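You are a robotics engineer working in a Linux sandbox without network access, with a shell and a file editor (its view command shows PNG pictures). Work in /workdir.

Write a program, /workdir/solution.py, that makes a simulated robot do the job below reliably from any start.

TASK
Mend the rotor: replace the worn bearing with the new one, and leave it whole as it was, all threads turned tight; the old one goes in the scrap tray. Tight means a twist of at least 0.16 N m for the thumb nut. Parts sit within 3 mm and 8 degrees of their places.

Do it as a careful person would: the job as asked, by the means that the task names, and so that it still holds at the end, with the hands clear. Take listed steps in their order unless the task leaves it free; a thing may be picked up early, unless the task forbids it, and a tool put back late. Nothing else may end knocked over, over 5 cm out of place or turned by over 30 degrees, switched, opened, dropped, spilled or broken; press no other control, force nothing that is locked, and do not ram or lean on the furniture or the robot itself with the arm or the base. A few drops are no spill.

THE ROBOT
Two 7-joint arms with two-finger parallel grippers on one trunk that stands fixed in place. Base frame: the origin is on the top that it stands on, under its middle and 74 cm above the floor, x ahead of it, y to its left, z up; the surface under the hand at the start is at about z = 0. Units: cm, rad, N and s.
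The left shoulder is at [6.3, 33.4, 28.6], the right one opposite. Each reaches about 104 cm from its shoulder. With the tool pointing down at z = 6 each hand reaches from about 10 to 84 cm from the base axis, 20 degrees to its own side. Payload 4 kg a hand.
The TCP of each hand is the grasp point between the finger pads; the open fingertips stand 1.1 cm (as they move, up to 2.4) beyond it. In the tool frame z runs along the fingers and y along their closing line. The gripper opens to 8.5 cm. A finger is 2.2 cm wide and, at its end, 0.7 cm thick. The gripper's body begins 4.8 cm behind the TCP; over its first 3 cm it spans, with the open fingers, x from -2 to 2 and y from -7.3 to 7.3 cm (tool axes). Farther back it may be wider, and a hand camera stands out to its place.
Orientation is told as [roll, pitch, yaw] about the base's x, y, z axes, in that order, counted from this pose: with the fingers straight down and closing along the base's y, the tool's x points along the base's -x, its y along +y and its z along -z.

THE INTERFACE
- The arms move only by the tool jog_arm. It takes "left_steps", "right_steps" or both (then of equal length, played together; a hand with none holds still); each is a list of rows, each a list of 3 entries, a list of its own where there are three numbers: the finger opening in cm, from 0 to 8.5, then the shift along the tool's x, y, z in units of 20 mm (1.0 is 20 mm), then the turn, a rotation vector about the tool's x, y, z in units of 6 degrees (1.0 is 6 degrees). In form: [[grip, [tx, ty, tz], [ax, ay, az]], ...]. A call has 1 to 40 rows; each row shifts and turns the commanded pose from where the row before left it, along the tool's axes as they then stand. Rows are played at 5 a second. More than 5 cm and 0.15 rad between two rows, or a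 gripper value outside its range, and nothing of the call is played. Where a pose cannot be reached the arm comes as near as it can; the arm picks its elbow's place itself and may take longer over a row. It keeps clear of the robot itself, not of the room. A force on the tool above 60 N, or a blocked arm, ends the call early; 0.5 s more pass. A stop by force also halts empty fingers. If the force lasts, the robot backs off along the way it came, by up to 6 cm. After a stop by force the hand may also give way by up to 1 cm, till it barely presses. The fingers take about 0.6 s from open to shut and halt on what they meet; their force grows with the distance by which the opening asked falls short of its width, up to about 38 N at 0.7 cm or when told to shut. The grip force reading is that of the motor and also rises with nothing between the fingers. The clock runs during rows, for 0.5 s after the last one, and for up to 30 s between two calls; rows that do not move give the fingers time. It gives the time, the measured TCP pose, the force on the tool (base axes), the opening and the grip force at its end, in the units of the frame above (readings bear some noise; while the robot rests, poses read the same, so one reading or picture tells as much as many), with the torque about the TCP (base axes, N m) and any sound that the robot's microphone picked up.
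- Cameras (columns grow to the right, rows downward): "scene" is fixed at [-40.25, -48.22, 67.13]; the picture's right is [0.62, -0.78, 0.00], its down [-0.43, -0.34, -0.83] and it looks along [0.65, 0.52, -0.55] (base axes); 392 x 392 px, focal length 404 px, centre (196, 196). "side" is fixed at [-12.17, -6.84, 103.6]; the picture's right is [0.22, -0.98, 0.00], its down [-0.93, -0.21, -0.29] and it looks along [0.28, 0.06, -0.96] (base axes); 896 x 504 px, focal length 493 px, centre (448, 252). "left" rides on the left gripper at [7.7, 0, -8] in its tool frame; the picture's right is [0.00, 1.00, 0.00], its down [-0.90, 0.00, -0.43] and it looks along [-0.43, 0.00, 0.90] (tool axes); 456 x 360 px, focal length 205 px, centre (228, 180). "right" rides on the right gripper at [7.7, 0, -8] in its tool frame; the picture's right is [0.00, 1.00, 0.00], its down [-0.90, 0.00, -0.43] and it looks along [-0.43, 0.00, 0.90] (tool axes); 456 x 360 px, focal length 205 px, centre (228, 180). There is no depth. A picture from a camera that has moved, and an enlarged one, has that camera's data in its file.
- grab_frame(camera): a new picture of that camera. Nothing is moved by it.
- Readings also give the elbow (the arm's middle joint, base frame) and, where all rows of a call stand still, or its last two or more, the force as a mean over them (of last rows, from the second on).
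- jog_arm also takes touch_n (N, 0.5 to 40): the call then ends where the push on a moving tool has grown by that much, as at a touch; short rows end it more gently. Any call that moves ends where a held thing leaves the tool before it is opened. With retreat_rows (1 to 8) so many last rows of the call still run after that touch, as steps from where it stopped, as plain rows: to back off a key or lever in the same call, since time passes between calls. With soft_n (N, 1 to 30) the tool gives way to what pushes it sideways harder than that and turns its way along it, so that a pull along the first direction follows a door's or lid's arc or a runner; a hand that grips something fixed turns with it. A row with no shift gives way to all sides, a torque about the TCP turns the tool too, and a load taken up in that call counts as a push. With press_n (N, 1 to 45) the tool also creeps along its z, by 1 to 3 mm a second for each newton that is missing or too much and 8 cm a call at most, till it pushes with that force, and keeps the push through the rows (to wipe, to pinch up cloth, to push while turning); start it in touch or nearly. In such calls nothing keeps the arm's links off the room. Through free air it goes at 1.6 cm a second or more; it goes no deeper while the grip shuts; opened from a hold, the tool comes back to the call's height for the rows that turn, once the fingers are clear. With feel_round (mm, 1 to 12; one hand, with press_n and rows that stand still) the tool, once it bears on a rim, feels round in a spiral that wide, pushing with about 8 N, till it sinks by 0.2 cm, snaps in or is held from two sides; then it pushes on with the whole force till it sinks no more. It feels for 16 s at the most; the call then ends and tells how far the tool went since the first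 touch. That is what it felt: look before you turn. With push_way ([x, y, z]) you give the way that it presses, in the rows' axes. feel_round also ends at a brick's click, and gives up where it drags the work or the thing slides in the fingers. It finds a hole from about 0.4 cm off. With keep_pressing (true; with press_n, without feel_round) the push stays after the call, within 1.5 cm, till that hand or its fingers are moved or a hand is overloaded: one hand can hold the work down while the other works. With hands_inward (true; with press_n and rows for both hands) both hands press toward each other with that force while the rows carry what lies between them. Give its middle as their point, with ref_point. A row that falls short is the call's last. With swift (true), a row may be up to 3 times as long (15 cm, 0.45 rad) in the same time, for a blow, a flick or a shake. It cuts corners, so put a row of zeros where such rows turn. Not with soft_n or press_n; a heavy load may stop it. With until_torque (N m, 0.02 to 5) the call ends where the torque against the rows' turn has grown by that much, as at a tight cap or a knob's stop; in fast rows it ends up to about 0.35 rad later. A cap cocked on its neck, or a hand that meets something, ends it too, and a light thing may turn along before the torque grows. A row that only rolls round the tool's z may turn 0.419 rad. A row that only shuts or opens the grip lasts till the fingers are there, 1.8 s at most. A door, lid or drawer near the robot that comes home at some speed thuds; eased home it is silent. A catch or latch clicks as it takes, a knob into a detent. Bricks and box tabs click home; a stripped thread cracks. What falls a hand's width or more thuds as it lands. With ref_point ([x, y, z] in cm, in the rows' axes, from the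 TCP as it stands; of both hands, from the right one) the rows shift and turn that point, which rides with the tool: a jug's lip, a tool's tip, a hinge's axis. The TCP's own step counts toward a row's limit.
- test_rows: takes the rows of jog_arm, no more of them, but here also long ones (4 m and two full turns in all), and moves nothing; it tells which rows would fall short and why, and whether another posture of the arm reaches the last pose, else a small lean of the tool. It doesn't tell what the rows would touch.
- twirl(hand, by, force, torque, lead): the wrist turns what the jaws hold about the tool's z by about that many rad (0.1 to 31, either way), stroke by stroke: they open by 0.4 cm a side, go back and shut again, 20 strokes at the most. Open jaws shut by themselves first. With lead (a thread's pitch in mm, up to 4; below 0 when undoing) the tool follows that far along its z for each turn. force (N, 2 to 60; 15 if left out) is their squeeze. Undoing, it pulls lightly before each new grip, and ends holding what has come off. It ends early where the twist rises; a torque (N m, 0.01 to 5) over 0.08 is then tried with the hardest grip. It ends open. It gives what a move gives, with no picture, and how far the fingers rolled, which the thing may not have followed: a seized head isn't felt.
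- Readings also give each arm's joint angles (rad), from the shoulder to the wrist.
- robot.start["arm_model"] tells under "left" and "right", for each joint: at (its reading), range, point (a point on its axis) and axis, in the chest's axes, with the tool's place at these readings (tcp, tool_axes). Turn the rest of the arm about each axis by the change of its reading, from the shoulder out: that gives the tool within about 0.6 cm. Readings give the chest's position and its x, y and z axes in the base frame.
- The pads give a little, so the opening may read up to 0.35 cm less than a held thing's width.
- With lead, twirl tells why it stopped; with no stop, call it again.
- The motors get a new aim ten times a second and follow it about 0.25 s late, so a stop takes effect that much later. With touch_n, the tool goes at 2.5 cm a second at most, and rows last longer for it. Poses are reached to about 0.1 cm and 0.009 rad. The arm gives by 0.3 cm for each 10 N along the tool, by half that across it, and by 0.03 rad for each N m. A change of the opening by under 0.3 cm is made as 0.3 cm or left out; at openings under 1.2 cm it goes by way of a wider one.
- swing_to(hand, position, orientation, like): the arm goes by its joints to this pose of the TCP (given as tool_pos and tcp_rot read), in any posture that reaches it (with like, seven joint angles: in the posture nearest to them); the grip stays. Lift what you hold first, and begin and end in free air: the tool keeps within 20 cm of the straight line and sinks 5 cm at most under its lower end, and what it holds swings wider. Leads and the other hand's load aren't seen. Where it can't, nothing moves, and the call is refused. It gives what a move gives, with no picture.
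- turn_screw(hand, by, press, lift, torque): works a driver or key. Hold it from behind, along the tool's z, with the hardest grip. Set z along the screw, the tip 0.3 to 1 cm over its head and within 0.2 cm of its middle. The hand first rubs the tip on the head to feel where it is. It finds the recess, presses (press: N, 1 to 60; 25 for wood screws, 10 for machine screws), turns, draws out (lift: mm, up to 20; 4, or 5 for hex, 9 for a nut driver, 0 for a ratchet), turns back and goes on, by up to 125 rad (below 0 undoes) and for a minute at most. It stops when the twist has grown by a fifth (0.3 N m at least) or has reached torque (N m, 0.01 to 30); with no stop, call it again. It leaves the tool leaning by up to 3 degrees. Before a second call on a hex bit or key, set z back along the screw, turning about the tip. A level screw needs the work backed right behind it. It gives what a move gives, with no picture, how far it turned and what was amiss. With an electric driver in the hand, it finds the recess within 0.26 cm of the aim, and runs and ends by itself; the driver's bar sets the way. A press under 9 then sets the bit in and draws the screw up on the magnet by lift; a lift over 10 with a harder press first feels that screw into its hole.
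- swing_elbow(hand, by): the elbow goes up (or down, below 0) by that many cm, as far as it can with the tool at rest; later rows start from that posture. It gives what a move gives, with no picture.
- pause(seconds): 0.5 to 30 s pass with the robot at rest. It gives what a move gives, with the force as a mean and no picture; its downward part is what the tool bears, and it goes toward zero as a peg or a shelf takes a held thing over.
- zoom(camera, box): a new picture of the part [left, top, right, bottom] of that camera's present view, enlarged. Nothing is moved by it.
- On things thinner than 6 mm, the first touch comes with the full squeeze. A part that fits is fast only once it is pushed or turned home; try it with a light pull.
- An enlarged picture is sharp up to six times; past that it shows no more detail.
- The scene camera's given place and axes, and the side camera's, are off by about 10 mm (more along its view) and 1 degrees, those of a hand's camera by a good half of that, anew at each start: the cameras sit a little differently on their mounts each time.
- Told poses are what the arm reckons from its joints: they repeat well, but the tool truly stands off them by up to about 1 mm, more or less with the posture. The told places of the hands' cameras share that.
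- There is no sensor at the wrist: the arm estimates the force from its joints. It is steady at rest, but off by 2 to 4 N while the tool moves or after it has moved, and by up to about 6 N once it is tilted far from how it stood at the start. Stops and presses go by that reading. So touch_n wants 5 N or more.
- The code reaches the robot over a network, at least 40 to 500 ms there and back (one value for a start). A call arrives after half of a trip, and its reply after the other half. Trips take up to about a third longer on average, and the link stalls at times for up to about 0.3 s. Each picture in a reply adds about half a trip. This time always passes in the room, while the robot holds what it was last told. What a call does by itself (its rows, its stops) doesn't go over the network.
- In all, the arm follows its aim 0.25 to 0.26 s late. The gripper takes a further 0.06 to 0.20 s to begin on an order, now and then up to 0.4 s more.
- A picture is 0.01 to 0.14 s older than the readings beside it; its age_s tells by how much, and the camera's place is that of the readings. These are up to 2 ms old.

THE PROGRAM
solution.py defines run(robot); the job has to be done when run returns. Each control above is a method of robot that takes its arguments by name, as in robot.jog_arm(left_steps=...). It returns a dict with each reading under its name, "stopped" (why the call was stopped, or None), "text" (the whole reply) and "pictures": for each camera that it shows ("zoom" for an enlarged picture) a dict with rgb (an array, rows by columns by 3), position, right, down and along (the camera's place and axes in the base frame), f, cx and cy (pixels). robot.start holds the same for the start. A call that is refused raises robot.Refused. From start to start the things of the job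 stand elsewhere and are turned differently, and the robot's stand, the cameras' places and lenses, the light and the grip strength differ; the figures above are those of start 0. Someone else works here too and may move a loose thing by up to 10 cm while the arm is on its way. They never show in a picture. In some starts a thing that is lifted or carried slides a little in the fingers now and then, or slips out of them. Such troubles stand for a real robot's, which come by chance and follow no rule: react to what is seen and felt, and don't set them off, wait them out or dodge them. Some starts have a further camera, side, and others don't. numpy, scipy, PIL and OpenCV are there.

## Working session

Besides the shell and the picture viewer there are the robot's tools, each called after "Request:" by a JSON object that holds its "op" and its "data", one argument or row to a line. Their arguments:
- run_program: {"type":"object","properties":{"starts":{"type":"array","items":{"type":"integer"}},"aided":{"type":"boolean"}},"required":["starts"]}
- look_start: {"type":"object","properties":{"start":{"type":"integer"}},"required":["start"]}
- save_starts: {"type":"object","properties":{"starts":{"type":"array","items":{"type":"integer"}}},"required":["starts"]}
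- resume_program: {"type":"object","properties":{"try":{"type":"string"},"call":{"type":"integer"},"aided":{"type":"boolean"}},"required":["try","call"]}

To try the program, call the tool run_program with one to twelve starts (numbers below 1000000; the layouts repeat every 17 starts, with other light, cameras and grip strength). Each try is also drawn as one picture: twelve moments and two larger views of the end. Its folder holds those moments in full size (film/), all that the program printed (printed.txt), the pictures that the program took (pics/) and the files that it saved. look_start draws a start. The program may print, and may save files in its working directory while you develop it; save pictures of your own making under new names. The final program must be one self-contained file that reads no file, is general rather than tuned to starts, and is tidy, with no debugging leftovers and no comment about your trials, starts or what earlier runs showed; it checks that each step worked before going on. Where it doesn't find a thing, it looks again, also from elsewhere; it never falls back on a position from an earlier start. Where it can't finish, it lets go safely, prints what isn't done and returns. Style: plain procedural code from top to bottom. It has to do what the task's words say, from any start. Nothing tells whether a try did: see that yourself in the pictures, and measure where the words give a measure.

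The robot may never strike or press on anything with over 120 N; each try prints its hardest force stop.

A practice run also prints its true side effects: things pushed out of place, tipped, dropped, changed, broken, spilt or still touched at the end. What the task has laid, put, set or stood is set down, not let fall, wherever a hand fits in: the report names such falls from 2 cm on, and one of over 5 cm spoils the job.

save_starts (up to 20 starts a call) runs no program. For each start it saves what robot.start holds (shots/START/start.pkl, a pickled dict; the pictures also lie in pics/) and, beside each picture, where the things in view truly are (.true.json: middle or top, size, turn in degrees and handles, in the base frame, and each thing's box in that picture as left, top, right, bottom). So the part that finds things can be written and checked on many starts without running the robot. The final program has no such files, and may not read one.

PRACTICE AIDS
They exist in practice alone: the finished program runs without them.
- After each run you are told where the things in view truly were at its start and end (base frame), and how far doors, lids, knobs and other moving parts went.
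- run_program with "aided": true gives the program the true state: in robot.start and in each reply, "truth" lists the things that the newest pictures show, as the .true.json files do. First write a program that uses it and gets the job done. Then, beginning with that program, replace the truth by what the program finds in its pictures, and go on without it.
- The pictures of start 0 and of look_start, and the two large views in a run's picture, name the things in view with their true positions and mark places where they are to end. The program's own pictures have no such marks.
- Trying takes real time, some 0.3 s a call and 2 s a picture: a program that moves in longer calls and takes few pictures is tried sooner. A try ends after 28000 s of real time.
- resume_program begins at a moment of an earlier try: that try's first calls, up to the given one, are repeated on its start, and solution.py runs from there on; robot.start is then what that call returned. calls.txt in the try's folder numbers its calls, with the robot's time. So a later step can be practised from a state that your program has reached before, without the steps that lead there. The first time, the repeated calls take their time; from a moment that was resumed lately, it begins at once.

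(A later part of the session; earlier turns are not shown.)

```bash
cd /workdir; cat src/a_head.py src/b_see.py
```

```text
"""Mend the spray rotor: take it apart, swap the worn bearing for the new one and build it up again.

One hand does the work while the other arm stands tall out of the way. Lengths are in cm, angles in degrees.
A part's place is the middle of its top face. The hand's yaw is the direction in which its camera stands out,
and its tilt is how far it leans that way.
"""
from contextlib import suppress
from itertools import product
from types import SimpleNamespace

import cv2
import numpy as np
from scipy import ndimage, optimize, signal, spatial
from scipy.spatial.transform import Rotation, Slerp

NUT, RINSE, RING, SPACER, WASH = "thumb nut", "rinse arm", "slide ring", "spacer", "wash arm"
WORN, NEW, TRAY, ROTOR = "worn bearing", "new bearing", "scrap tray", "rotor"
STACK = [NUT, RINSE, RING, SPACER, WASH]

# Ways to hold a part: (dislike, tilt of the hand, how far the hub is from the pads toward the camera,
# yaw of the hand against a spray arm).
ROUND_HOLDS = [(0, 0, 0, 0), (2, -30, 0, 0), (3, -40, 0, 0)]
RINSE_HOLDS = [(0, 0, 0, 0), (1.5, 0, 0, 22), (1.5, 0, 0, -22), (2, -30, 0, 0), (3, -30, 0, 22), (3, -30, 0, -22),
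               (4, -40, 0, 22), (4, -40, 0, -22), (5, -30, 3.5, 0), (6, -40, 3.5, 0)]
WASH_HOLDS = [(0, 0, 3.8, 0), (2, 0, -3.8, 0), (1, -18, 3.6, 0), (3, 15, -3.6, 0), (3, -30, 0, 0), (4, -40, 0, 0),
              (5, -25, 3.4, 0), (7, -40, 3.6, 0), (9, 0, 4.8, 0)]

# top: height of the top face on the spindle; rims: radii of the two edges on that face; bite: how far below it
# the fingertips go; reach and girth: half the length and width of a spray arm.
PARTS = {
    name: SimpleNamespace(top=top, height=height, radius=radius, rims=np.array(rims), bite=bite, reach=reach,
                          girth=girth, colour=colour, holds=holds)
    for name, top, height, radius, rims, bite, reach, girth, colour, holds in [
        (NUT, 13.9, 1.7, 1.7, (1.67, 0.6), 1.4, 0, 0, "green", ROUND_HOLDS),
        (RINSE, 12.1, 2.0, 1.7, (1.67, 0.92), 1.55, 13.5, 0.7, None, RINSE_HOLDS),
        (RING, 10.1, 0.8, 2.0, (1.97, 0.89), 0.68, 0, 0, None, ROUND_HOLDS),
        (SPACER, 9.3, 2.0, 1.35, (1.31, 0.9), 1.4, 0, 0, None, ROUND_HOLDS),
        (WASH, 7.3, 2.6, 2.4, (2.35, 0.92), 2.15, 15.8, 1.65, None, WASH_HOLDS),
        (WORN, 4.7, 1.2, 2.1, (2.08, 0.9), 1.08, 0, 0, "brown", ROUND_HOLDS),
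        (NEW, 4.7, 1.2, 2.1, (2.08, 0.9), 1.08, 0, 0, "blue", ROUND_HOLDS)]}
SPINDLE_TOP = 13.9
ROTOR_SHAPE = [(4.5, 0.5), (3, 3.5), (0.8, SPINDLE_TOP)]  # radius and height of foot, housing and spindle
PITCH = 0.15
TRAY_HALF, TRAY_FLOOR, TRAY_RIM = np.array([6.0, 4.5]), 0.4, 2.6
HUES = {"green": (110, 170), "blue": (200, 245), "red": (-18, 14), "brown": (14, 48)}

TRAVEL_HEIGHT = 19.5  # of the TCP: whatever it carries clears the spindle
FINGER_GAP = 1.3  # how much wider than a part the fingers open
UPPER_ARM, FOREARM, HAND_LENGTH, SHOULDER_HEIGHT = 42.1, 31.4, 30.95, 28.6
MAST_FOOT, MAST_HEAD = np.array([0.0, 0.0, 10.0]), np.array([-19.0, 0.0, 84.0])
MAST_BAR = np.array([[-9.3, 0, 9.5], [4.3, 0, 9.5]])
MAP_HALF, MAP_STEP = 60, 0.5
ALL_YAWS = np.arange(0.0, 360, 15)
UNFIT = 50  # the cost from which a pose is out of the question
DETOUR = 12  # the cost of laying a part down to take it another way
UP = np.array([0.0, 0.0, 1.0])


class Stuck(Exception):
    """The job cannot go on."""


class OutOfReach(Stuck):
    """A part can't be seen or can't be got at."""


class Slipped(Exception):
    """The held part has left the fingers."""


# ---------------------------------------------------------------- geometry

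def heading(yaw):
    """The level unit vector(s) of that yaw."""
    angle = np.radians(yaw)
    return np.stack([np.cos(angle), np.sin(angle), np.zeros_like(angle)], -1)


def azimuth(vector):
    return np.degrees(np.arctan2(vector[..., 1], vector[..., 0]))


def wrapped(angle, period=360):
    return (angle + period / 2) % period - period / 2


def attitude(yaw, tilt=0):
    """The tool's axes, as the columns of a matrix, for one or many yaws and tilts."""
    yaw, tilt = np.broadcast_arrays(yaw, np.radians(tilt))
    ahead, cos, sin = heading(yaw), np.cos(tilt)[..., None], np.sin(tilt)[..., None]
    return np.stack([ahead * cos - UP * sin, heading(yaw - 90), -ahead * sin - UP * cos], -1)


def yaw_and_tilt(axes):
    yaw = azimuth(axes[:, 1]) + 90
    return yaw, np.degrees(np.arctan2(-axes[:, 2] @ heading(yaw), -axes[2, 2]))


def at_height(point, height):
    return np.array([point[0], point[1], height], float)


def fingertip(opening):
    """How far the fingertips stand beyond the TCP."""
    return 5.715 * np.sqrt(1 - (opening / 11.43 - 0.103) ** 2) - 3.285


def make_hold(name, dislike, tilt, along, skew):
    """A way to hold a part, with the part's place in the tool frame."""
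    part = PARTS[name]
    width = 2 * (part.girth if along else part.radius)
    axes, sine = attitude(0, tilt), np.sin(np.radians(tilt))
    tcp = np.array([-sine, 0, 1.1 * abs(sine) - part.bite]) - fingertip(width) * axes[:, 2]
    return SimpleNamespace(name=name, dislike=dislike, tilt=tilt, along=along, skew=skew, width=width,
                           offset=axes.T @ (np.array([along, 0, 0]) - tcp))


HOLDS = {name: [make_hold(name, dislike, tilt, along, skew + end) for dislike, tilt, along, skew in part.holds
                for end in ((0, 180) if part.reach else (0,))] for name, part in PARTS.items()}


def hold_pose(hold, face, yaw):
    """The pose(s) of the tool that put the held part's top face there."""
    axes = attitude(yaw, hold.tilt)
    return face - axes @ hold.offset, axes


def supposing(job, **changes):
    """The job as it would stand with these changes."""
    return SimpleNamespace(**{**vars(job), **changes})


# ---------------------------------------------------------------- pictures

def make_view(job, picture, camera):
    """A picture in neutral colours, with its camera's pose as it is told."""
    rgb = picture["rgb"].astype(np.float32)
    if camera not in job.white:
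        lit = rgb[(rgb.min(-1) > 25) & (rgb.max(-1) < 245)]
        job.white[camera] = np.median(lit.mean(1, keepdims=True) / lit, 0).astype(np.float32)
    return SimpleNamespace(rgb=rgb * job.white[camera], camera=camera, origin=np.array(picture["position"], float),
                           axes=np.column_stack([picture["right"], picture["down"], picture["along"]]),
                           f=picture["f"], centre=np.array([picture["cx"], picture["cy"]], float))


def camera_pose(job, view):
    """The camera's pose, set right by what is known of how it sits on its mount."""
    fault = job.mount_fault.get(view.camera, np.zeros(6))
    return view.origin + view.axes @ fault[:3], view.axes @ Rotation.from_rotvec(fault[3:]).as_matrix()


def project(job, view, points):
    origin, axes = camera_pose(job, view)
    local = (points - origin) @ axes
    return view.centre + view.f * local[..., :2] / np.maximum(local[..., 2:], 1e-3)


def back_project(job, view, pixels, height):
    origin, axes = camera_pose(job, view)
    rays = (pixels - view.centre) / view.f @ axes[:, :2].T + axes[:, 2]
    return origin + rays * (height - origin[2]) / np.minimum(rays[..., 2:], -1e-3)


def sample(job, view, image, points):
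    """The image's values at a two-dimensional array of points; zero out of view."""
    pixels = np.clip(project(job, view, points) - 0.5, -9, 9999).astype(np.float32)
    return cv2.remap(image, pixels[..., 0], pixels[..., 1], cv2.INTER_LINEAR)


def level_grid(middle, half, step):
    ticks = np.arange(-round(half / step), round(half / step) + 1) * step
    x, y = np.meshgrid(ticks, ticks)
    return middle + np.stack([x, y, 0 * x], -1)


def grab(job, camera=None):
    camera = camera or job.hand
    return make_view(job, job.robot.grab_frame(camera=camera)["pictures"][camera], camera)


def close_up(job, point, half):
    """An enlarged picture of the hand's camera that spans so many cm to each side of the point."""
    lens = job.lenses[job.hand]
    local = (job.axes.T @ (point - job.pos) - lens.origin) @ lens.axes
    middle = lens.centre + lens.f * local[:2] / local[2]
    span = lens.f * (half + 0.8) * np.linalg.norm(local) / local[2] ** 2
    box = np.r_[np.maximum(middle - span, 0), np.minimum(middle + span, 2 * lens.centre)]
    if min(box[2:] - box[:2]) < 20:
        return grab(job)
    return make_view(job, job.robot.zoom(camera=job.hand, box=[int(v) for v in box])["pictures"]["zoom"], job.hand)


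def coloured(rgb, colour, glare=False):
    """Where a picture has that colour; with glare, also where a reflection has made it pale."""
    hue, saturation, value = np.moveaxis(cv2.cvtColor(rgb / 255, cv2.COLOR_RGB2HSV), -1, 0)
    low, high = HUES[colour]
    pale = (0.5 if colour in ("red", "blue") else 0.25) * (0.4 if glare else 1)
    return ((hue - low) % 360 < high - low) & (saturation > pale) & (value * saturation > 0.06)


def colour_spots(job, view, name):
    """(doubt, place) of the patches that have the thing's colour and size and aren't printed on paper."""
    part = PARTS.get(name, SimpleNamespace(colour="red", radius=5.5, height=TRAY_RIM))
    top = part.top if name == NUT else part.height
    depth = 1.0 if name == NUT else part.height
    mask = coloured(view.rgb, part.colour)
    grey = view.rgb.mean(-1)
    patches, _ = ndimage.label(ndimage.binary_dilation(mask, iterations=2))
    spots = []
    for index in np.nonzero(np.bincount(patches[mask], minlength=1) >= 12)[0]:
        patch = mask & (patches == index)
        middle = np.argwhere(patch).mean(0)[::-1] + 0.5
        place = at_height(back_project(job, view, middle, top - depth / 2), top)
        if np.hypot(*place[:2]) > 75:
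            continue
        rim = place + part.radius * heading(np.arange(0, 360, 20))
        outline = project(job, view, np.vstack([rim, rim - depth * UP])).astype(np.float32)
        size = patch.sum() / (0.9 * cv2.contourArea(cv2.convexHull(outline)))
        away = ndimage.distance_transform_edt(~patch) / np.ptp(outline[:, 0])
        around = grey[(away > 0.2) & (away < (0.4 if name == TRAY else 1.2))]
        paper = np.mean(around > 1.25 * view.rgb[patch].max(1).mean())
        if 0.25 < size < 1.6 and paper < 0.7:
            spots.append((abs(np.log(size)) + 1.5 * paper, place))
    return sorted(spots, key=lambda spot: spot[0])


def slopes(image):
    """Gradients of the three colours' logarithms, as complex numbers."""
    logs = np.log(image + 15)
    return sum(unit * ndimage.gaussian_filter(logs, (1.2, 1.2, 0), order=order)
               for unit, order in ((1, (0, 1, 0)), (1j, (1, 0, 0))))


def fit_rims(slope, rims, middle, scale):
    """Refine the middle and the scale of circles with these radii (pixels) to the steepest slopes near them."""
    rays = heading(np.arange(0, 360, 5))[:, :2]
    for window in (5, 3):
        shifts, terms, misses = np.linspace(-window, window, 31), [], []
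        for rim in rims:
            probes = (middle + rays[:, None] * (scale * rim + shifts)[:, None]).astype(np.float32)
            across = sum(cv2.remap(np.float32(values), probes[..., 0], probes[..., 1], cv2.INTER_LINEAR)
                         * rays[:, axis, None, None] for axis, values in enumerate((slope.real, slope.imag)))
            strength = np.linalg.norm(across, axis=-1)
            peak = strength.argmax(1)
            seen = (peak > 0) & (peak < 30) & (strength.max(1) > 0.012)
            terms.append(np.column_stack([rays, np.full(len(rays), rim)])[seen])
            misses.append(shifts[peak][seen])
        terms, misses = np.vstack(terms), np.concatenate(misses)
        change = optimize.least_squares(lambda x: terms @ x - misses, np.zeros(3), loss="cauchy", f_scale=0.7).x
        middle, scale = middle + change[:2], scale + change[2]
    return middle, scale


def find_face(job, view, name, guess, search):
    """The middle of the part's top face, from its two round edges, within so many cm of the guess; or None.

    It is taken to be as high as the guess, unless a close look shows it clearly larger or smaller than that.
    """
    part, close = PARTS[name], search < 2
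    scales = np.arange(0.92, 1.19, 0.02) if close else [1.0]
    step = max(0.025, 0.5 * np.linalg.norm(guess - view.origin) / view.f)
    size = int(scales[-1] * part.rims[0] / step) + 6
    grid = level_grid(guess, search + size * step, step)
    image = sample(job, view, view.rgb, grid)
    slope = slopes(image)
    edges = (slope ** 2).sum(-1)
    edges /= abs(edges) + 0.015 ** 2
    spokes = level_grid(np.zeros(3), size * step, step) @ [1, 1j, 0] + 1e-9
    face = (abs(spokes) > part.rims[1]) & (abs(spokes) < part.rims[0])
    tint = coloured(image, part.colour, close) if part.colour else ~np.any([coloured(image, c) for c in HUES], 0)
    if name == SPACER and not close:
        tint &= image.sum(-1) < 1.25 * np.median(view.rgb.sum(-1))
    likely = signal.fftconvolve(tint, face / face.sum(), "valid") > 0.6
    if not close:
        middles = grid[size:-size, size:-size]
        likely &= gaps(job, middles, [name, ROTOR, TRAY], from_above=True) > 0
        if not part.colour:
            likely &= map_value(job, job.big_room, middles) > 0
    scores = []
    for scale in scales:
        rings = [np.exp(-0.5 * ((abs(spokes) - scale * rim) / (1.6 * step)) ** 2) for rim in part.rims]
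        fits = [signal.fftconvolve(edges, ring / ring.sum() * spokes.conj() / spokes, "valid").real for ring in rings]
        scores.append(np.sqrt(np.maximum(fits, 0).prod(0)) * likely - abs(scale - 1) / 2)
    if np.max(scores) < (0.28 if close else 0.4 if part.colour else 0.5):
        return None
    index, row, column = np.unravel_index(np.argmax(scores), np.shape(scores))
    middle, scale = fit_rims(slope, part.rims / step, np.array([column, row]) + size, scales[index])
    face, origin = grid[0, 0] + step * np.append(middle, 0), camera_pose(job, view)[0]
    return origin + (face - origin) / scale if close and abs(scale - 1) > 0.07 else face


def arm_yaw(job, views, name, face, guess=0, span=90):
    """The yaw at which a spray arm with its hub there stands out best from what is beside it."""
    part = PARTS[name]
    yaws = guess + np.arange(-span - 4, span + 4.1, 0.5)
    stations = np.linspace(4, part.reach - 1.2, 18)
    girth = part.girth - (0.025 * (stations - 4) if name == WASH else 0 * stations)
    stations, girth = np.r_[stations, -stations], np.r_[girth, girth]
    axis = face - UP * part.height / 2 + heading(yaws)[:, None] * stations[:, None]
    across = heading(yaws + 90)[:, None]
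    score = np.zeros(len(yaws))
    for view in views:
        logs = np.log(view.rgb.mean(-1) + 15)
        for side in (-1, 1):
            inner, outer = (sample(job, view, logs, axis + side * across * (girth + shift)[:, None])
                            for shift in (-0.4, 0.45))
            score += np.where((inner > 0) & (outer > 0), np.clip(inner - outer, -0.3, 0.3), 0).sum(1)
        if name == RINSE:
            brass = cv2.GaussianBlur(np.float32(coloured(view.rgb, "brown")), (0, 0), 1)
            nozzles = face + heading(yaws)[:, None] * np.array([-11.5, -6.5, 6.5, 11.5])[:, None]
            score += 4 * sample(job, view, brass, nozzles).sum(1)
    return yaws[8:-8][ndimage.gaussian_filter1d(score, 2)[8:-8].argmax()]


def find_tray(job, view, guess):
    """The middle and yaw of the tray's rim, if it shows near the guess; or None."""
    grid = level_grid(at_height(guess, TRAY_RIM), 16 + TRAY_HALF[0], 0.2)
    mask = coloured(sample(job, view, view.rgb, grid), "red")
    spokes, best = level_grid(np.zeros(3), TRAY_HALF[0] + 3, 0.2), (0.6, None)
    for yaw in range(0, 180, 2):
        outside = (abs(spokes @ heading(yaw + np.array([0, 90])).T) - TRAY_HALF).max(-1)
        rim, around = (outside > -1) & (outside < 0), (outside > 0) & (outside < 1)
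        fit = signal.fftconvolve(mask, rim / rim.sum() - around / around.sum(), "same")
        if fit.max() > best[0]:
            best = fit.max(), SimpleNamespace(face=grid.reshape(-1, 3)[fit.argmax()], yaw=yaw)
    return best[1]


def table_votes(job, view):
    """For each cell of the map: 1 if this view shows bare table there, -1 if something else, 0 if it is hidden."""
    grid = level_grid(job.spindle, MAP_HALF, MAP_STEP)
    origin, axes = camera_pose(job, view)
    fingers = hand_spheres(view.opening)
    spheres = [np.column_stack([view.pos + fingers[:, :3] @ view.tool.T, fingers[:, 3] + 0.5])[fingers[:, 2] > -8]]
    rods = [(MAST_FOOT, MAST_HEAD, 2.4), (*MAST_BAR, 3.0)] + [(base, base + 50 * UP, 5) for base in job.bases.values()]
    spheres += [np.column_stack([np.linspace(first, last, 50), np.full(50, radius)]) for first, last, radius in rods]
    hidden = np.zeros(view.rgb.shape[:2], np.uint8)
    for *middle, radius in np.vstack(spheres):
        depth = (middle - origin) @ axes[:, 2]
        if depth > 0.5 * np.linalg.norm(middle - origin):
            spot = project(job, view, np.array(middle))
            cv2.circle(hidden, (int(spot[0]), int(spot[1])), int(1.2 * view.f * radius / depth), 1, -1)
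    shown = sample(job, view, 1 - np.float32(hidden), grid) > 0.99
    shown &= np.linalg.norm(grid - origin, axis=-1) < 2 * origin[2]
    image = sample(job, view, cv2.GaussianBlur(view.rgb, (0, 0), 1), grid) + 5
    near = shown & (np.linalg.norm(grid - at_height(origin, 0), axis=-1) < 30)
    tone = np.log(image / np.percentile(image[near], 40, axis=0))
    return shown * np.where((tone.mean(-1) < 0.55) & (np.ptp(tone, axis=-1) < 0.25), 1, -1)


def room_around(cells):
    """Each cell's distance to the nearest of these."""
    return ndimage.distance_transform_edt(~cells) * MAP_STEP if cells.any() else np.full(cells.shape, 99.0)


def update_map(job):
    """From all views so far: how far each cell is from anything but bare table, and from big unknown things."""
    grid = level_grid(job.spindle, MAP_HALF, MAP_STEP)
    votes = sum(table_votes(job, view) for view in job.overviews)
    strange = (votes < 0) & (np.linalg.norm(grid - job.spindle, axis=-1) > 19)
    if TRAY in job.places:
        strange &= np.linalg.norm(grid - at_height(job.places[TRAY].face, 0), axis=-1) > 8
    cores = room_around(~strange) > 1.2
    patches, _ = ndimage.label(room_around(cores) < 5.5)
    big = np.zeros(cores.shape, np.uint8)
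    for index in np.nonzero(np.bincount(patches[cores], minlength=1) * MAP_STEP ** 2 > 25)[0]:
        cv2.fillConvexPoly(big, cv2.convexHull(np.argwhere((cores & (patches == index)).T).astype(np.int32)), 1)
    job.big_room = room_around(big > 0) - 1.5
    job.bare_room = np.minimum(room_around(votes <= 0), job.big_room)


def map_value(job, cells, points):
    index = (points[..., :2] - job.spindle[:2] + MAP_HALF) / MAP_STEP
    index = np.clip(np.round(index).astype(int), 0, len(cells) - 1)
    return cells[index[..., 1], index[..., 0]]
```

```bash
cd /workdir; cat src/c_plan.py
```

```text
# ---------------------------------------------------------------- room for the hand

def hand_spheres(opening):
    """Spheres (x, y, z, radius) in the tool frame that fill out the hand and the wrist."""
    tip, half = fingertip(opening), opening / 2
    spheres = [(0, 0, -9.5, 3.9), (0, 0, -13, 4.2), (8.3, 0, -9.3, 1.9), (5.5, 0, -10.5, 1.3), (-4.2, 0, -10, 2.2)]
    spheres += [(0, 0, z, 4.8) for z in (-17.5, -22, -26.5, -31)]
    for side in (-1, 1):
        spheres += [(x, side * (half + 0.35), tip - back, 0.6) for x in (-0.55, 0.55) for back in (0.6, 1.7, 2.8)]
        spheres += [(0, side * (half + 1.2), tip - 4.5, 1.6), (0, side * min(half + 2.0, 5.3), -4.8, 2.0),
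                    (0, side * 3.2, -7.3, 2.3), (6, side * 2.6, -16, 2.1)]
    return np.array(spheres)


def part_spheres(name, yaw):
    """Spheres that fill out a part, from the middle of its top face."""
    part = PARTS[name]
    spheres = [(0, 0, -part.height / 2, part.radius)]
    if part.reach:
        radius = max(part.girth - 0.3, 0.9)
        spheres += [(*(heading(yaw) * along - UP * part.height / 2), radius)
                    for along in np.linspace(radius - part.reach, part.reach - radius, 12)]
    return np.array(spheres)


def obstacles(job, skip):
    """All that is known to stand around, as upright slabs with round ends: (end, end, radius, foot, top)."""
    slabs = [((0, 0), (0, 0), 5.3, 0, 8.5), ((-9.3, 0), (4.3, 0), 2.8, 8.5, 10.5)]
    for hand, base in job.bases.items():
        slabs += [(base, base, 4.8, 0, 17), (base, base, 5.4, 17, 34 if hand == job.hand else 45)]
    if ROTOR not in skip and job.spindle is not None:
        slabs += [(job.spindle, job.spindle, radius, 0, top) for radius, top in ROTOR_SHAPE]
    for name, place in [*job.places.items(), *job.reserved.items()]:
        if name in skip or (ROTOR in skip and on_spindle(job, place)):
            continue
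        if name == TRAY:
            along, across = heading(place.yaw) * TRAY_HALF[0], heading(place.yaw + 90) * TRAY_HALF[1]
            corners = place.face + np.array([along + across, along - across, -along - across, across - along])
            slabs += [(corners[index - 1], corners[index], 0.4, 0, TRAY_RIM) for index in range(4)]
        else:
            part, top = PARTS[name], place.face[2]
            arm = heading(place.yaw) * max(part.reach - part.girth, 0)
            slabs += [(place.face, place.face, part.radius, top - part.height, top),
                      (place.face - arm, place.face + arm, part.girth, top - part.height, top)]
    return slabs


def on_spindle(job, place):
    return np.linalg.norm((place.face - job.spindle)[:2]) < 0.7


def mast_gaps(points):
    mast = MAST_HEAD - MAST_FOOT
    share = np.clip((points - MAST_FOOT) @ mast / (mast @ mast), 0, 1)
    return np.linalg.norm(points - MAST_FOOT - share[..., None] * mast, axis=-1) - 1.9


def gaps(job, points, skip, from_above=False):
    """The points' distances to the nearest obstacle; from above, heights don't count."""
    flat, height, nearest = points[..., 0] + 1j * points[..., 1], points[..., 2], mast_gaps(points)
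    for first, last, radius, foot, top in obstacles(job, skip):
        first, line = complex(*first[:2]), complex(*last[:2]) - complex(*first[:2])
        share = np.clip(((flat - first) / line).real, 0, 1) if line else 0
        beside = abs(flat - first - share * line) - radius
        over = np.full_like(beside, -99) if from_above else np.maximum(height - top, foot - height)
        nearest = np.minimum(nearest, np.where((beside > 0) & (over > 0), np.hypot(beside, over),
                                               np.maximum(beside, over)))
    return nearest


def beyond(corners, points):
    """How far the points lie outside of the corners' outline as seen from above, and in which direction."""
    sides = spatial.ConvexHull(np.array(corners)[:, :2]).equations
    over = points[..., :2] @ sides[:, :2].T + sides[:, 2]
    return over.max(-1), sides[over.argmax(-1), :2]


def wrist_azimuth(job, pos, axes):
    return azimuth(pos - HAND_LENGTH * axes[..., 2] - job.bases[job.hand])


def pose_costs(job, pos, axes, opening, hold=None, skip=()):
    """How bad each of many poses is, by its room and by how near the arm comes to its limits, elbow up."""
    shoulder = at_height(job.bases[job.hand], SHOULDER_HEIGHT)
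    wrist = pos - HAND_LENGTH * axes[:, :, 2]
    span, facing = np.linalg.norm(wrist - shoulder, axis=1), wrist_azimuth(job, pos, axes)
    slope = np.arcsin((wrist - shoulder)[:, 2] / span) + np.arccos(
        np.clip((UPPER_ARM ** 2 + span ** 2 - FOREARM ** 2) / (2 * UPPER_ARM * span), -1, 1))
    elbow = shoulder + UPPER_ARM * (heading(facing) * np.cos(slope)[:, None] + UP * np.sin(slope)[:, None])
    ahead, left = (wrist - elbow) / FOREARM, heading(facing + 90)
    turn = np.stack([np.cross(left, ahead), left, ahead], 1) @ axes  # of the hand against the forearm
    swivel, bend = abs(azimuth(turn[:, :, 2])), np.degrees(np.arccos(np.clip(turn[:, 2, 2], -1, 1)))
    roll = abs(wrapped(azimuth(axes[:, :, 1]) + 90 - facing))

    spheres = hand_spheres(opening)
    if hold:
        load = part_spheres(hold.name, -hold.skew)
        load[:, :3] = hold.offset + load[:, :3] @ attitude(0, hold.tilt)
        spheres = np.vstack([spheres, load])
    forearm = wrist[:, None] + (elbow - wrist)[:, None] * np.array([0.2, 0.4, 0.6, 0.8, 1.0])[:, None]
    points = np.hstack([pos[:, None] + spheres[:, :3] @ axes.transpose(0, 2, 1), forearm])
    radii = np.append(spheres[:, 3], np.full(5, 4.5))
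    room = (gaps(job, points, skip) - radii).min(1)

    cost = np.maximum(3 - room, 0) ** 2 / 3
    cost += np.maximum(np.maximum(28 - span, span - 67), 0) / 2 + np.maximum(abs(azimuth(turn[:, 2])) - 140, 0) / 12
    cost += np.maximum(25 - bend, 0) / 2 + np.maximum(swivel - 100, 0) / 10  # a straight wrist may flip over
    arm, idle = points[:, radii > 4.4], next(base for hand, base in job.bases.items() if hand != job.hand)
    cost += 2 * np.maximum(14.5 - np.linalg.norm((arm - idle)[..., :2], axis=-1).min(1), 0)
    cost += np.maximum(12 - mast_gaps(arm[:, 2:]).min(1), 0)  # the elbow would swing out to dodge the mast
    cost += np.clip(beyond(job.indoors + job.table, arm)[0].max(1) + 2, 0, 15) ** 2 / 8  # a wall may stand there
    cost += UNFIT * ((room < 0.15) | (span < 24.8) | (span > 72.3) | (abs(facing) > 165))
    cost += UNFIT * ((swivel > 150) | (bend > 114) | (roll > 169))
    if job.big_room is not None:
        beside = np.where(points[..., 2] - radii < 29, map_value(job, job.big_room, points) - radii, 99).min(1)
        cost += np.minimum(np.maximum(4 - beside, 0) ** 2 / 2, 30)
    return cost


def site_costs(job, hold, face, yaws, skip, loaded=False):
    """How bad it is to work on a part at that place with each of the yaws, going straight down and up."""
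    pos, axes = hold_pose(hold, face, yaws)
    if ROTOR in skip and hold.name in (WORN, NEW) and not hold.tilt:
        return np.full(len(pos), UNFIT)  # a bearing sits so low that the palm has to lean past the spindle
    lifted = loaded or ROTOR not in skip
    way_up = (TRAVEL_HEIGHT - pos[:, 2:]) * UP
    return np.max([pose_costs(job, pos + share * way_up, axes, hold.width + FINGER_GAP, hold if load else None, skip)
                   for share, load in ((0, loaded), (1 / 3, lifted), (1, lifted))], 0)


def turns_to(job, pos, axes):
    """By how much the yaw has to change to get to the pose(s) without passing the wrist's stop."""
    yaw, facing = yaw_and_tilt(job.axes)[0], wrist_azimuth(job, job.pos, job.axes)
    joint = np.degrees(reading(job, "joint angles")[6]) * job.senses[job.hand]
    roll = joint + wrapped(yaw - facing - joint)
    new_facing = wrist_azimuth(job, pos, axes)
    return new_facing - facing + wrapped(azimuth(axes[..., 1]) + 90 - new_facing) - roll


def candidate_routes(start, end):
    """Ways between two states (x, y, z, yaw, tilt) that bulge out, turn early or late and may stand the hand upright.

    Each is a list of states, two to a row.
    """
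    share = np.linspace(0, 1, 25)
    midway = np.minimum(1.3 * np.sin(np.pi * share), 1)
    bulges = [(0, 0)] + [(size, yaw) for size in (7, 14, 22, 30) for yaw in range(0, 360, 45)]
    timings = np.clip([share, 2 * share, 2 * share - 1, 2 * share - 0.5], 0, 1)
    for (size, yaw), timing, upright in product(bulges, timings, range(1 + (abs(start[4] + end[4]) > 30))):
        progress = np.clip(0.5 + (share - 0.5) * (1 + size / 45), 0, 1)
        route = start + (end - start) * np.column_stack([progress, progress, share, timing, timing])
        route[:, :3] += size * heading(yaw) * midway[:, None]
        route[:, 4] *= 1 - 0.75 * upright * midway
        steps = np.diff(route, axis=0)
        rows = np.maximum(np.linalg.norm(steps[:, :3], axis=1) / 4, np.linalg.norm(steps[:, 3:], axis=1) / 7.8)
        rows = np.r_[0, np.cumsum(rows + 1e-6)]
        marks = np.linspace(0, rows[-1], 2 * int(rows[-1]) + 3)
        yield np.column_stack([np.interp(marks, rows, column) for column in route.T])


def find_route(job, pos, axes, then=()):
    """A clear way to the pose, as a list of poses, that the arm can follow and go on from; or None."""
    start = np.r_[job.pos, yaw_and_tilt(job.axes)]
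    end = np.r_[pos, start[3] + turns_to(job, pos, axes), yaw_and_tilt(axes)[1]]
    ranked = []
    for route in candidate_routes(start, end):
        if len(ranked) > 2 and 0.04 * len(route) > ranked[2][0]:
            continue
        costs = pose_costs(job, route[:, :3], attitude(route[:, 3], route[:, 4]), job.held.width if job.held else 5.5,
                           job.held)
        worst, excess = costs.max() - max(costs[0], costs[-1]), np.maximum(costs - min(costs[0], costs[-1]), 0)
        overhang = max(beyond(job.table, route)[0].max(), 0) if job.held else 0
        if worst < 20:
            ranked.append((worst + 2 * excess.mean() + 0.2 * overhang + 0.04 * len(route), route))
            ranked.sort(key=lambda entry: entry[0])
    for _, route in ranked[:3]:
        poses = [(state[:3], attitude(*state[3:])) for state in route[2::2]]
        if in_reach(job, poses[::-3][::-1] + list(then)):
            return poses
    return None


# ---------------------------------------------------------------- moving

def reading(job, name):
    return np.array(job.reply[f"{job.hand}_{name}"], float)


def read_pose(job):
    job.pos = reading(job, "tool_pos")
    job.axes = Rotation.from_euler("xyz", reading(job, "tcp_rot")).as_matrix() @ attitude(180)


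def rows_through(job, poses, step, turn):
    """Rows that lead the tool through the poses, each at most so long (cm) and turning so much (rad).

    The arm keeps its aim in whole tenths of a millimetre. So do the rows, or the rounding would add up.
    """
    pos, axes, rows = job.pos.round(2), job.axes, []
    for next_pos, next_axes in poses:
        spin = Rotation.from_matrix(axes.T @ next_axes).as_rotvec()
        count = int(max(np.linalg.norm(next_pos - pos) / step, np.linalg.norm(spin) / turn)) + 1
        for point in np.linspace(pos, next_pos, count + 1)[1:].round(2):
            rows.append([float(job.opening), (axes.T @ (point - pos) / 2).tolist(),
                         (np.degrees(spin) / count / 6).tolist()])
            pos, axes = point, axes @ Rotation.from_rotvec(spin / count).as_matrix()
    return rows


def in_reach(job, poses):
    rows = rows_through(job, poses, 15, 0.6)
    return "every row is in reach" in job.robot.test_rows(**{f"{job.hand}_steps": rows[:40]})["text"]


def move(job, poses, step=4.5, turn=0.145, still=0, **guards):
    """Lead the tool through the poses; tells whether it got to the end."""
    rows = rows_through(job, poses, step, turn) + [[float(job.opening), [0, 0, 0], [0, 0, 0]]] * still
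    job.pos, job.axes = poses[-1]
    for first in range(0, len(rows), 40):
        job.reply = job.robot.jog_arm(**{f"{job.hand}_steps": rows[first:first + 40]}, **guards)
        arrived = not job.reply["stopped"] and "out of reach" not in job.reply["text"]
        if not arrived:
            read_pose(job)
            break
    if job.held and (reading(job, "width") < 0.7 * job.held.width or "left the tool" in job.reply["text"]):
        raise Slipped
    if job.reply["stopped"] and not guards:
        job.bumps += 1
        if job.bumps > 3:
            raise Stuck("the hand keeps running into something")
    return arrived


def shift(job, by, **options):
    return move(job, [(job.pos + by, job.axes)], **options)


def set_fingers(job, opening):
    job.opening = opening
    shift(job, 0)


def rise(job, **guards):
    """Go straight up to the height of travel; tells whether the hand is about there."""
    top = at_height(job.pos, TRAVEL_HEIGHT)
    if job.pos[2] < top[2] - 0.3:
        way = [(at_height(job.pos, min(job.pos[2] + 1.5, top[2])), job.axes), (top, job.axes)]
        move(job, way, step=0.5 if guards else 3.0, **guards)
    return job.pos[2] > top[2] - 1.8


def lower(job, height):
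    """Feel the way down to where the TCP should come to rest; tells how far above that it is held up."""
    push = 7
    for _ in range(6):
        before = job.pos[2]
        near = before < height + 0.75
        goal = at_height(job.pos, height - 0.6 if near else height + 0.5)
        if move(job, [(goal, job.axes)], step=0.13 if near else 0.5, touch_n=push - 2 * near):
            if near:
                break
        elif job.pos[2] < height + 0.2 or (push > 7 and job.pos[2] > before - 0.2):
            break
        else:
            push = 12
    return reading(job, "tool_pos")[2] - height


def swing(job, pos, axes, joints):
    """Go to the pose in the posture nearest to these joint angles, if the arm can."""
    turn = Rotation.from_matrix(axes @ attitude(180).T).as_euler("xyz")
    with suppress(job.robot.Refused):
        job.reply = job.robot.swing_to(hand=job.hand, position=pos.tolist(), orientation=turn.tolist(),
                                       like=[float(angle) for angle in joints])
        read_pose(job)


def arm_at(job, joints):
    """By the arm's model: a point on each joint and then the TCP; each joint's axis and then the tool's three."""
    model = job.robot.start["arm_model"][job.hand]
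    points = np.vstack([model["point"], model["tcp"]]) + job.robot.start["chest position"]
    lines = np.vstack([model["axis"], model["tool_axes"]])
    for index in range(6, -1, -1):
        turn = cv2.Rodrigues(lines[index] * (joints[index] - model["at"][index]))[0]
        points[index:] = points[index] + (points[index:] - points[index]) @ turn.T
        lines[index:] = lines[index:] @ turn.T
    return points, lines


def solve_joints(job, joints, pos, axes, free=True):
    """The joint angles at a pose close by, with the least change of the free joints, as the arm finds them."""
    for _ in range(3):
        points, lines = arm_at(job, joints)
        miss = np.r_[(pos - points[7]) / 100, Rotation.from_matrix(axes @ lines[7:]).as_rotvec()]
        rates = np.hstack([np.cross(lines[:7], points[7] - points[:7]) / 100, lines[:7]]).T * free
        joints = joints + rates.T @ np.linalg.solve(rates @ rates.T + 1e-4 * np.eye(6), miss)
    return joints


def elbow_stray(job, joints):
    """How far the elbow is to one side of the line from shoulder to wrist; twice that where a wall may stand."""
    elbow, _, wrist = arm_at(job, joints)[0][3:6]
    base, outside = job.bases[job.hand], beyond(job.indoors + job.table, elbow)[0] > 0
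    return abs((elbow - base) @ heading(azimuth(wrist - base) + 90)) * (1 + outside)


def mend_posture(job):
    """Bring the elbow back up if it has strayed, by untwisting the upper arm, and the wrist if it has flipped over."""
    joints, pose = reading(job, "joint angles"), (job.pos, job.axes)
    if elbow_stray(job, joints) < 5 and joints[5] > 0:
        return
    for twist in np.linspace(joints[2], 0, 9):
        joints[2] = twist
        joints = solve_joints(job, joints, *pose, np.arange(7) != 2)
    if joints[5] > 0:
        return swing(job, *pose, joints)
    joints[4:] = wrapped(joints[4:] * [1, -1, 1] + [np.pi, 0, np.pi], 2 * np.pi)
    shift(job, 5 * UP)
    swing(job, job.pos, job.axes, joints)
    move(job, [pose])


def travel(job, route):
    """Follow a route, halting to mend the posture now and then, and where the elbow would stray or the wrist flip."""
    while route:
        joints = before = reading(job, "joint angles")
        for count, pose in enumerate(route[:10], 1):
            joints = solve_joints(job, joints, *pose)
            if count > 2 and (elbow_stray(job, joints) > 8 or joints[5] < 0 < before[5]):
                break
        if not move(job, route[:count]):
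            return False
        mend_posture(job)
        route = route[count:]
    return True


def go_to_best(job, pos, axes, costs, drop=0.0, hover=0.0, tries=10):
    """Travel to the best of the poses from which the tool can also sink by drop, and sink until hover is left."""
    if not rise(job):
        return None
    drop = np.broadcast_to(drop, len(pos))
    for index in np.argsort(costs + abs(turns_to(job, pos, axes)) / 150)[:tries]:
        if costs[index] >= UNFIT:
            break
        route = find_route(job, pos[index], axes[index], [(pos[index] - drop[index] * UP, axes[index])])
        if route and hover is None:
            return index
        if route and travel(job, route) and shift(job, min(hover - drop[index], 0) * UP):
            read_pose(job)
            return index
    return None


def approach(job, hold, face, yaws, skip, hover=None):
    """Go over a place, in two legs if need be, and tell the yaw chosen, or None. Without hover, only try it out."""
    yaws = np.atleast_1d(yaws)
    pos, axes = hold_pose(hold, face, yaws)
    above = np.column_stack([pos[:, :2], np.full(len(pos), TRAVEL_HEIGHT)])
    costs = site_costs(job, hold, face, yaws, skip, loaded=bool(job.held) and ROTOR not in skip)
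    index = go_to_best(job, above, axes, costs, TRAVEL_HEIGHT - pos[:, 2], hover)
    if index is None and hover is not None and costs.min() < UNFIT and look_down(job, face, 28):
        index = go_to_best(job, above, axes, costs, TRAVEL_HEIGHT - pos[:, 2], hover)
    return None if index is None else yaws[index]


def look_down(job, point, height=24, yaws=ALL_YAWS, back=3):
    """A wide picture that shows the point clear of the fingers; or None if the hand can't get there.

    An upright hand stands so many cm back from the point, a leaning one farther.
    """
    choices = [(at_height(point - (back - 0.35 * tilt + behind) * heading(yaw) + beside * heading(yaw + 90), height),
                attitude(yaw, tilt), 0.3 * np.hypot(behind, beside) + abs(tilt) / 15)
               for yaw in yaws for tilt in ([job.held.tilt] if job.held else [0, -25])
               for behind in (-4, 0, 7) for beside in (-14, -7, 0, 7, 14)]
    pos, axes, dislike = (np.array(column) for column in zip(*choices))
    if go_to_best(job, pos, axes, dislike + pose_costs(job, pos, axes, 5.5, job.held)) is None:
        return None
    view = grab(job)
    view.pos, view.tool, view.opening = job.pos, job.axes, reading(job, "width")
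    return view


def stand_aside(job):
    """Stretch the arm up over its base, leaning away from the rotor if that is close by."""
    shift(job, max(32 - job.pos[2], 0) * UP)
    base = job.bases[job.hand]
    facing = azimuth(job.spindle - base)
    start, yaw = wrist_azimuth(job, job.pos, job.axes), yaw_and_tilt(job.axes)[0]
    swivel = Rotation.from_euler("zyz", [-facing, -75, facing], degrees=True).as_matrix()
    blend = Slerp([0, 1], Rotation.from_matrix([job.axes, swivel @ attitude(yaw + facing - start)]))
    wrists = np.linspace(job.pos - HAND_LENGTH * job.axes[:, 2], at_height(base + 16 * heading(facing), 97), 11)
    way = [(wrist + HAND_LENGTH * axes[:, 2], axes)
           for wrist, axes in zip(wrists, blend(np.linspace(0, 1, 11)).as_matrix())]
    move(job, way[1:])
    joints = reading(job, "joint angles")
    job.parked[job.hand] = SimpleNamespace(way=way, joints=joints)
    if np.linalg.norm(job.spindle - base) < 14:
        sense = job.senses[job.hand]
        axes = attitude(facing, -90) @ Rotation.from_euler("z", -joints[6] * sense).as_matrix()
        swing(job, at_height(base + 15.6 * heading(facing), 98), axes,
              [np.radians(facing) * sense, -0.44, 0, 0.52, 0, 1.49, joints[6]])


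def use_hand(job, hand):
    job.hand = hand
    job.opening = min(float(reading(job, "width")), 8.5)
    read_pose(job)


def change_hands(job, hand):
    """Stand the other arm aside and get this one ready to work."""
    for other in job.bases:
        if other != hand and other not in job.parked:
            use_hand(job, other)
            stand_aside(job)
    if hand != job.hand:
        use_hand(job, hand)
    if hand in job.parked:
        parked = job.parked.pop(hand)
        if np.linalg.norm(job.pos - parked.way[-1][0]) > 10:
            swing(job, *parked.way[-1], parked.joints)
        move(job, parked.way[::-1])
```

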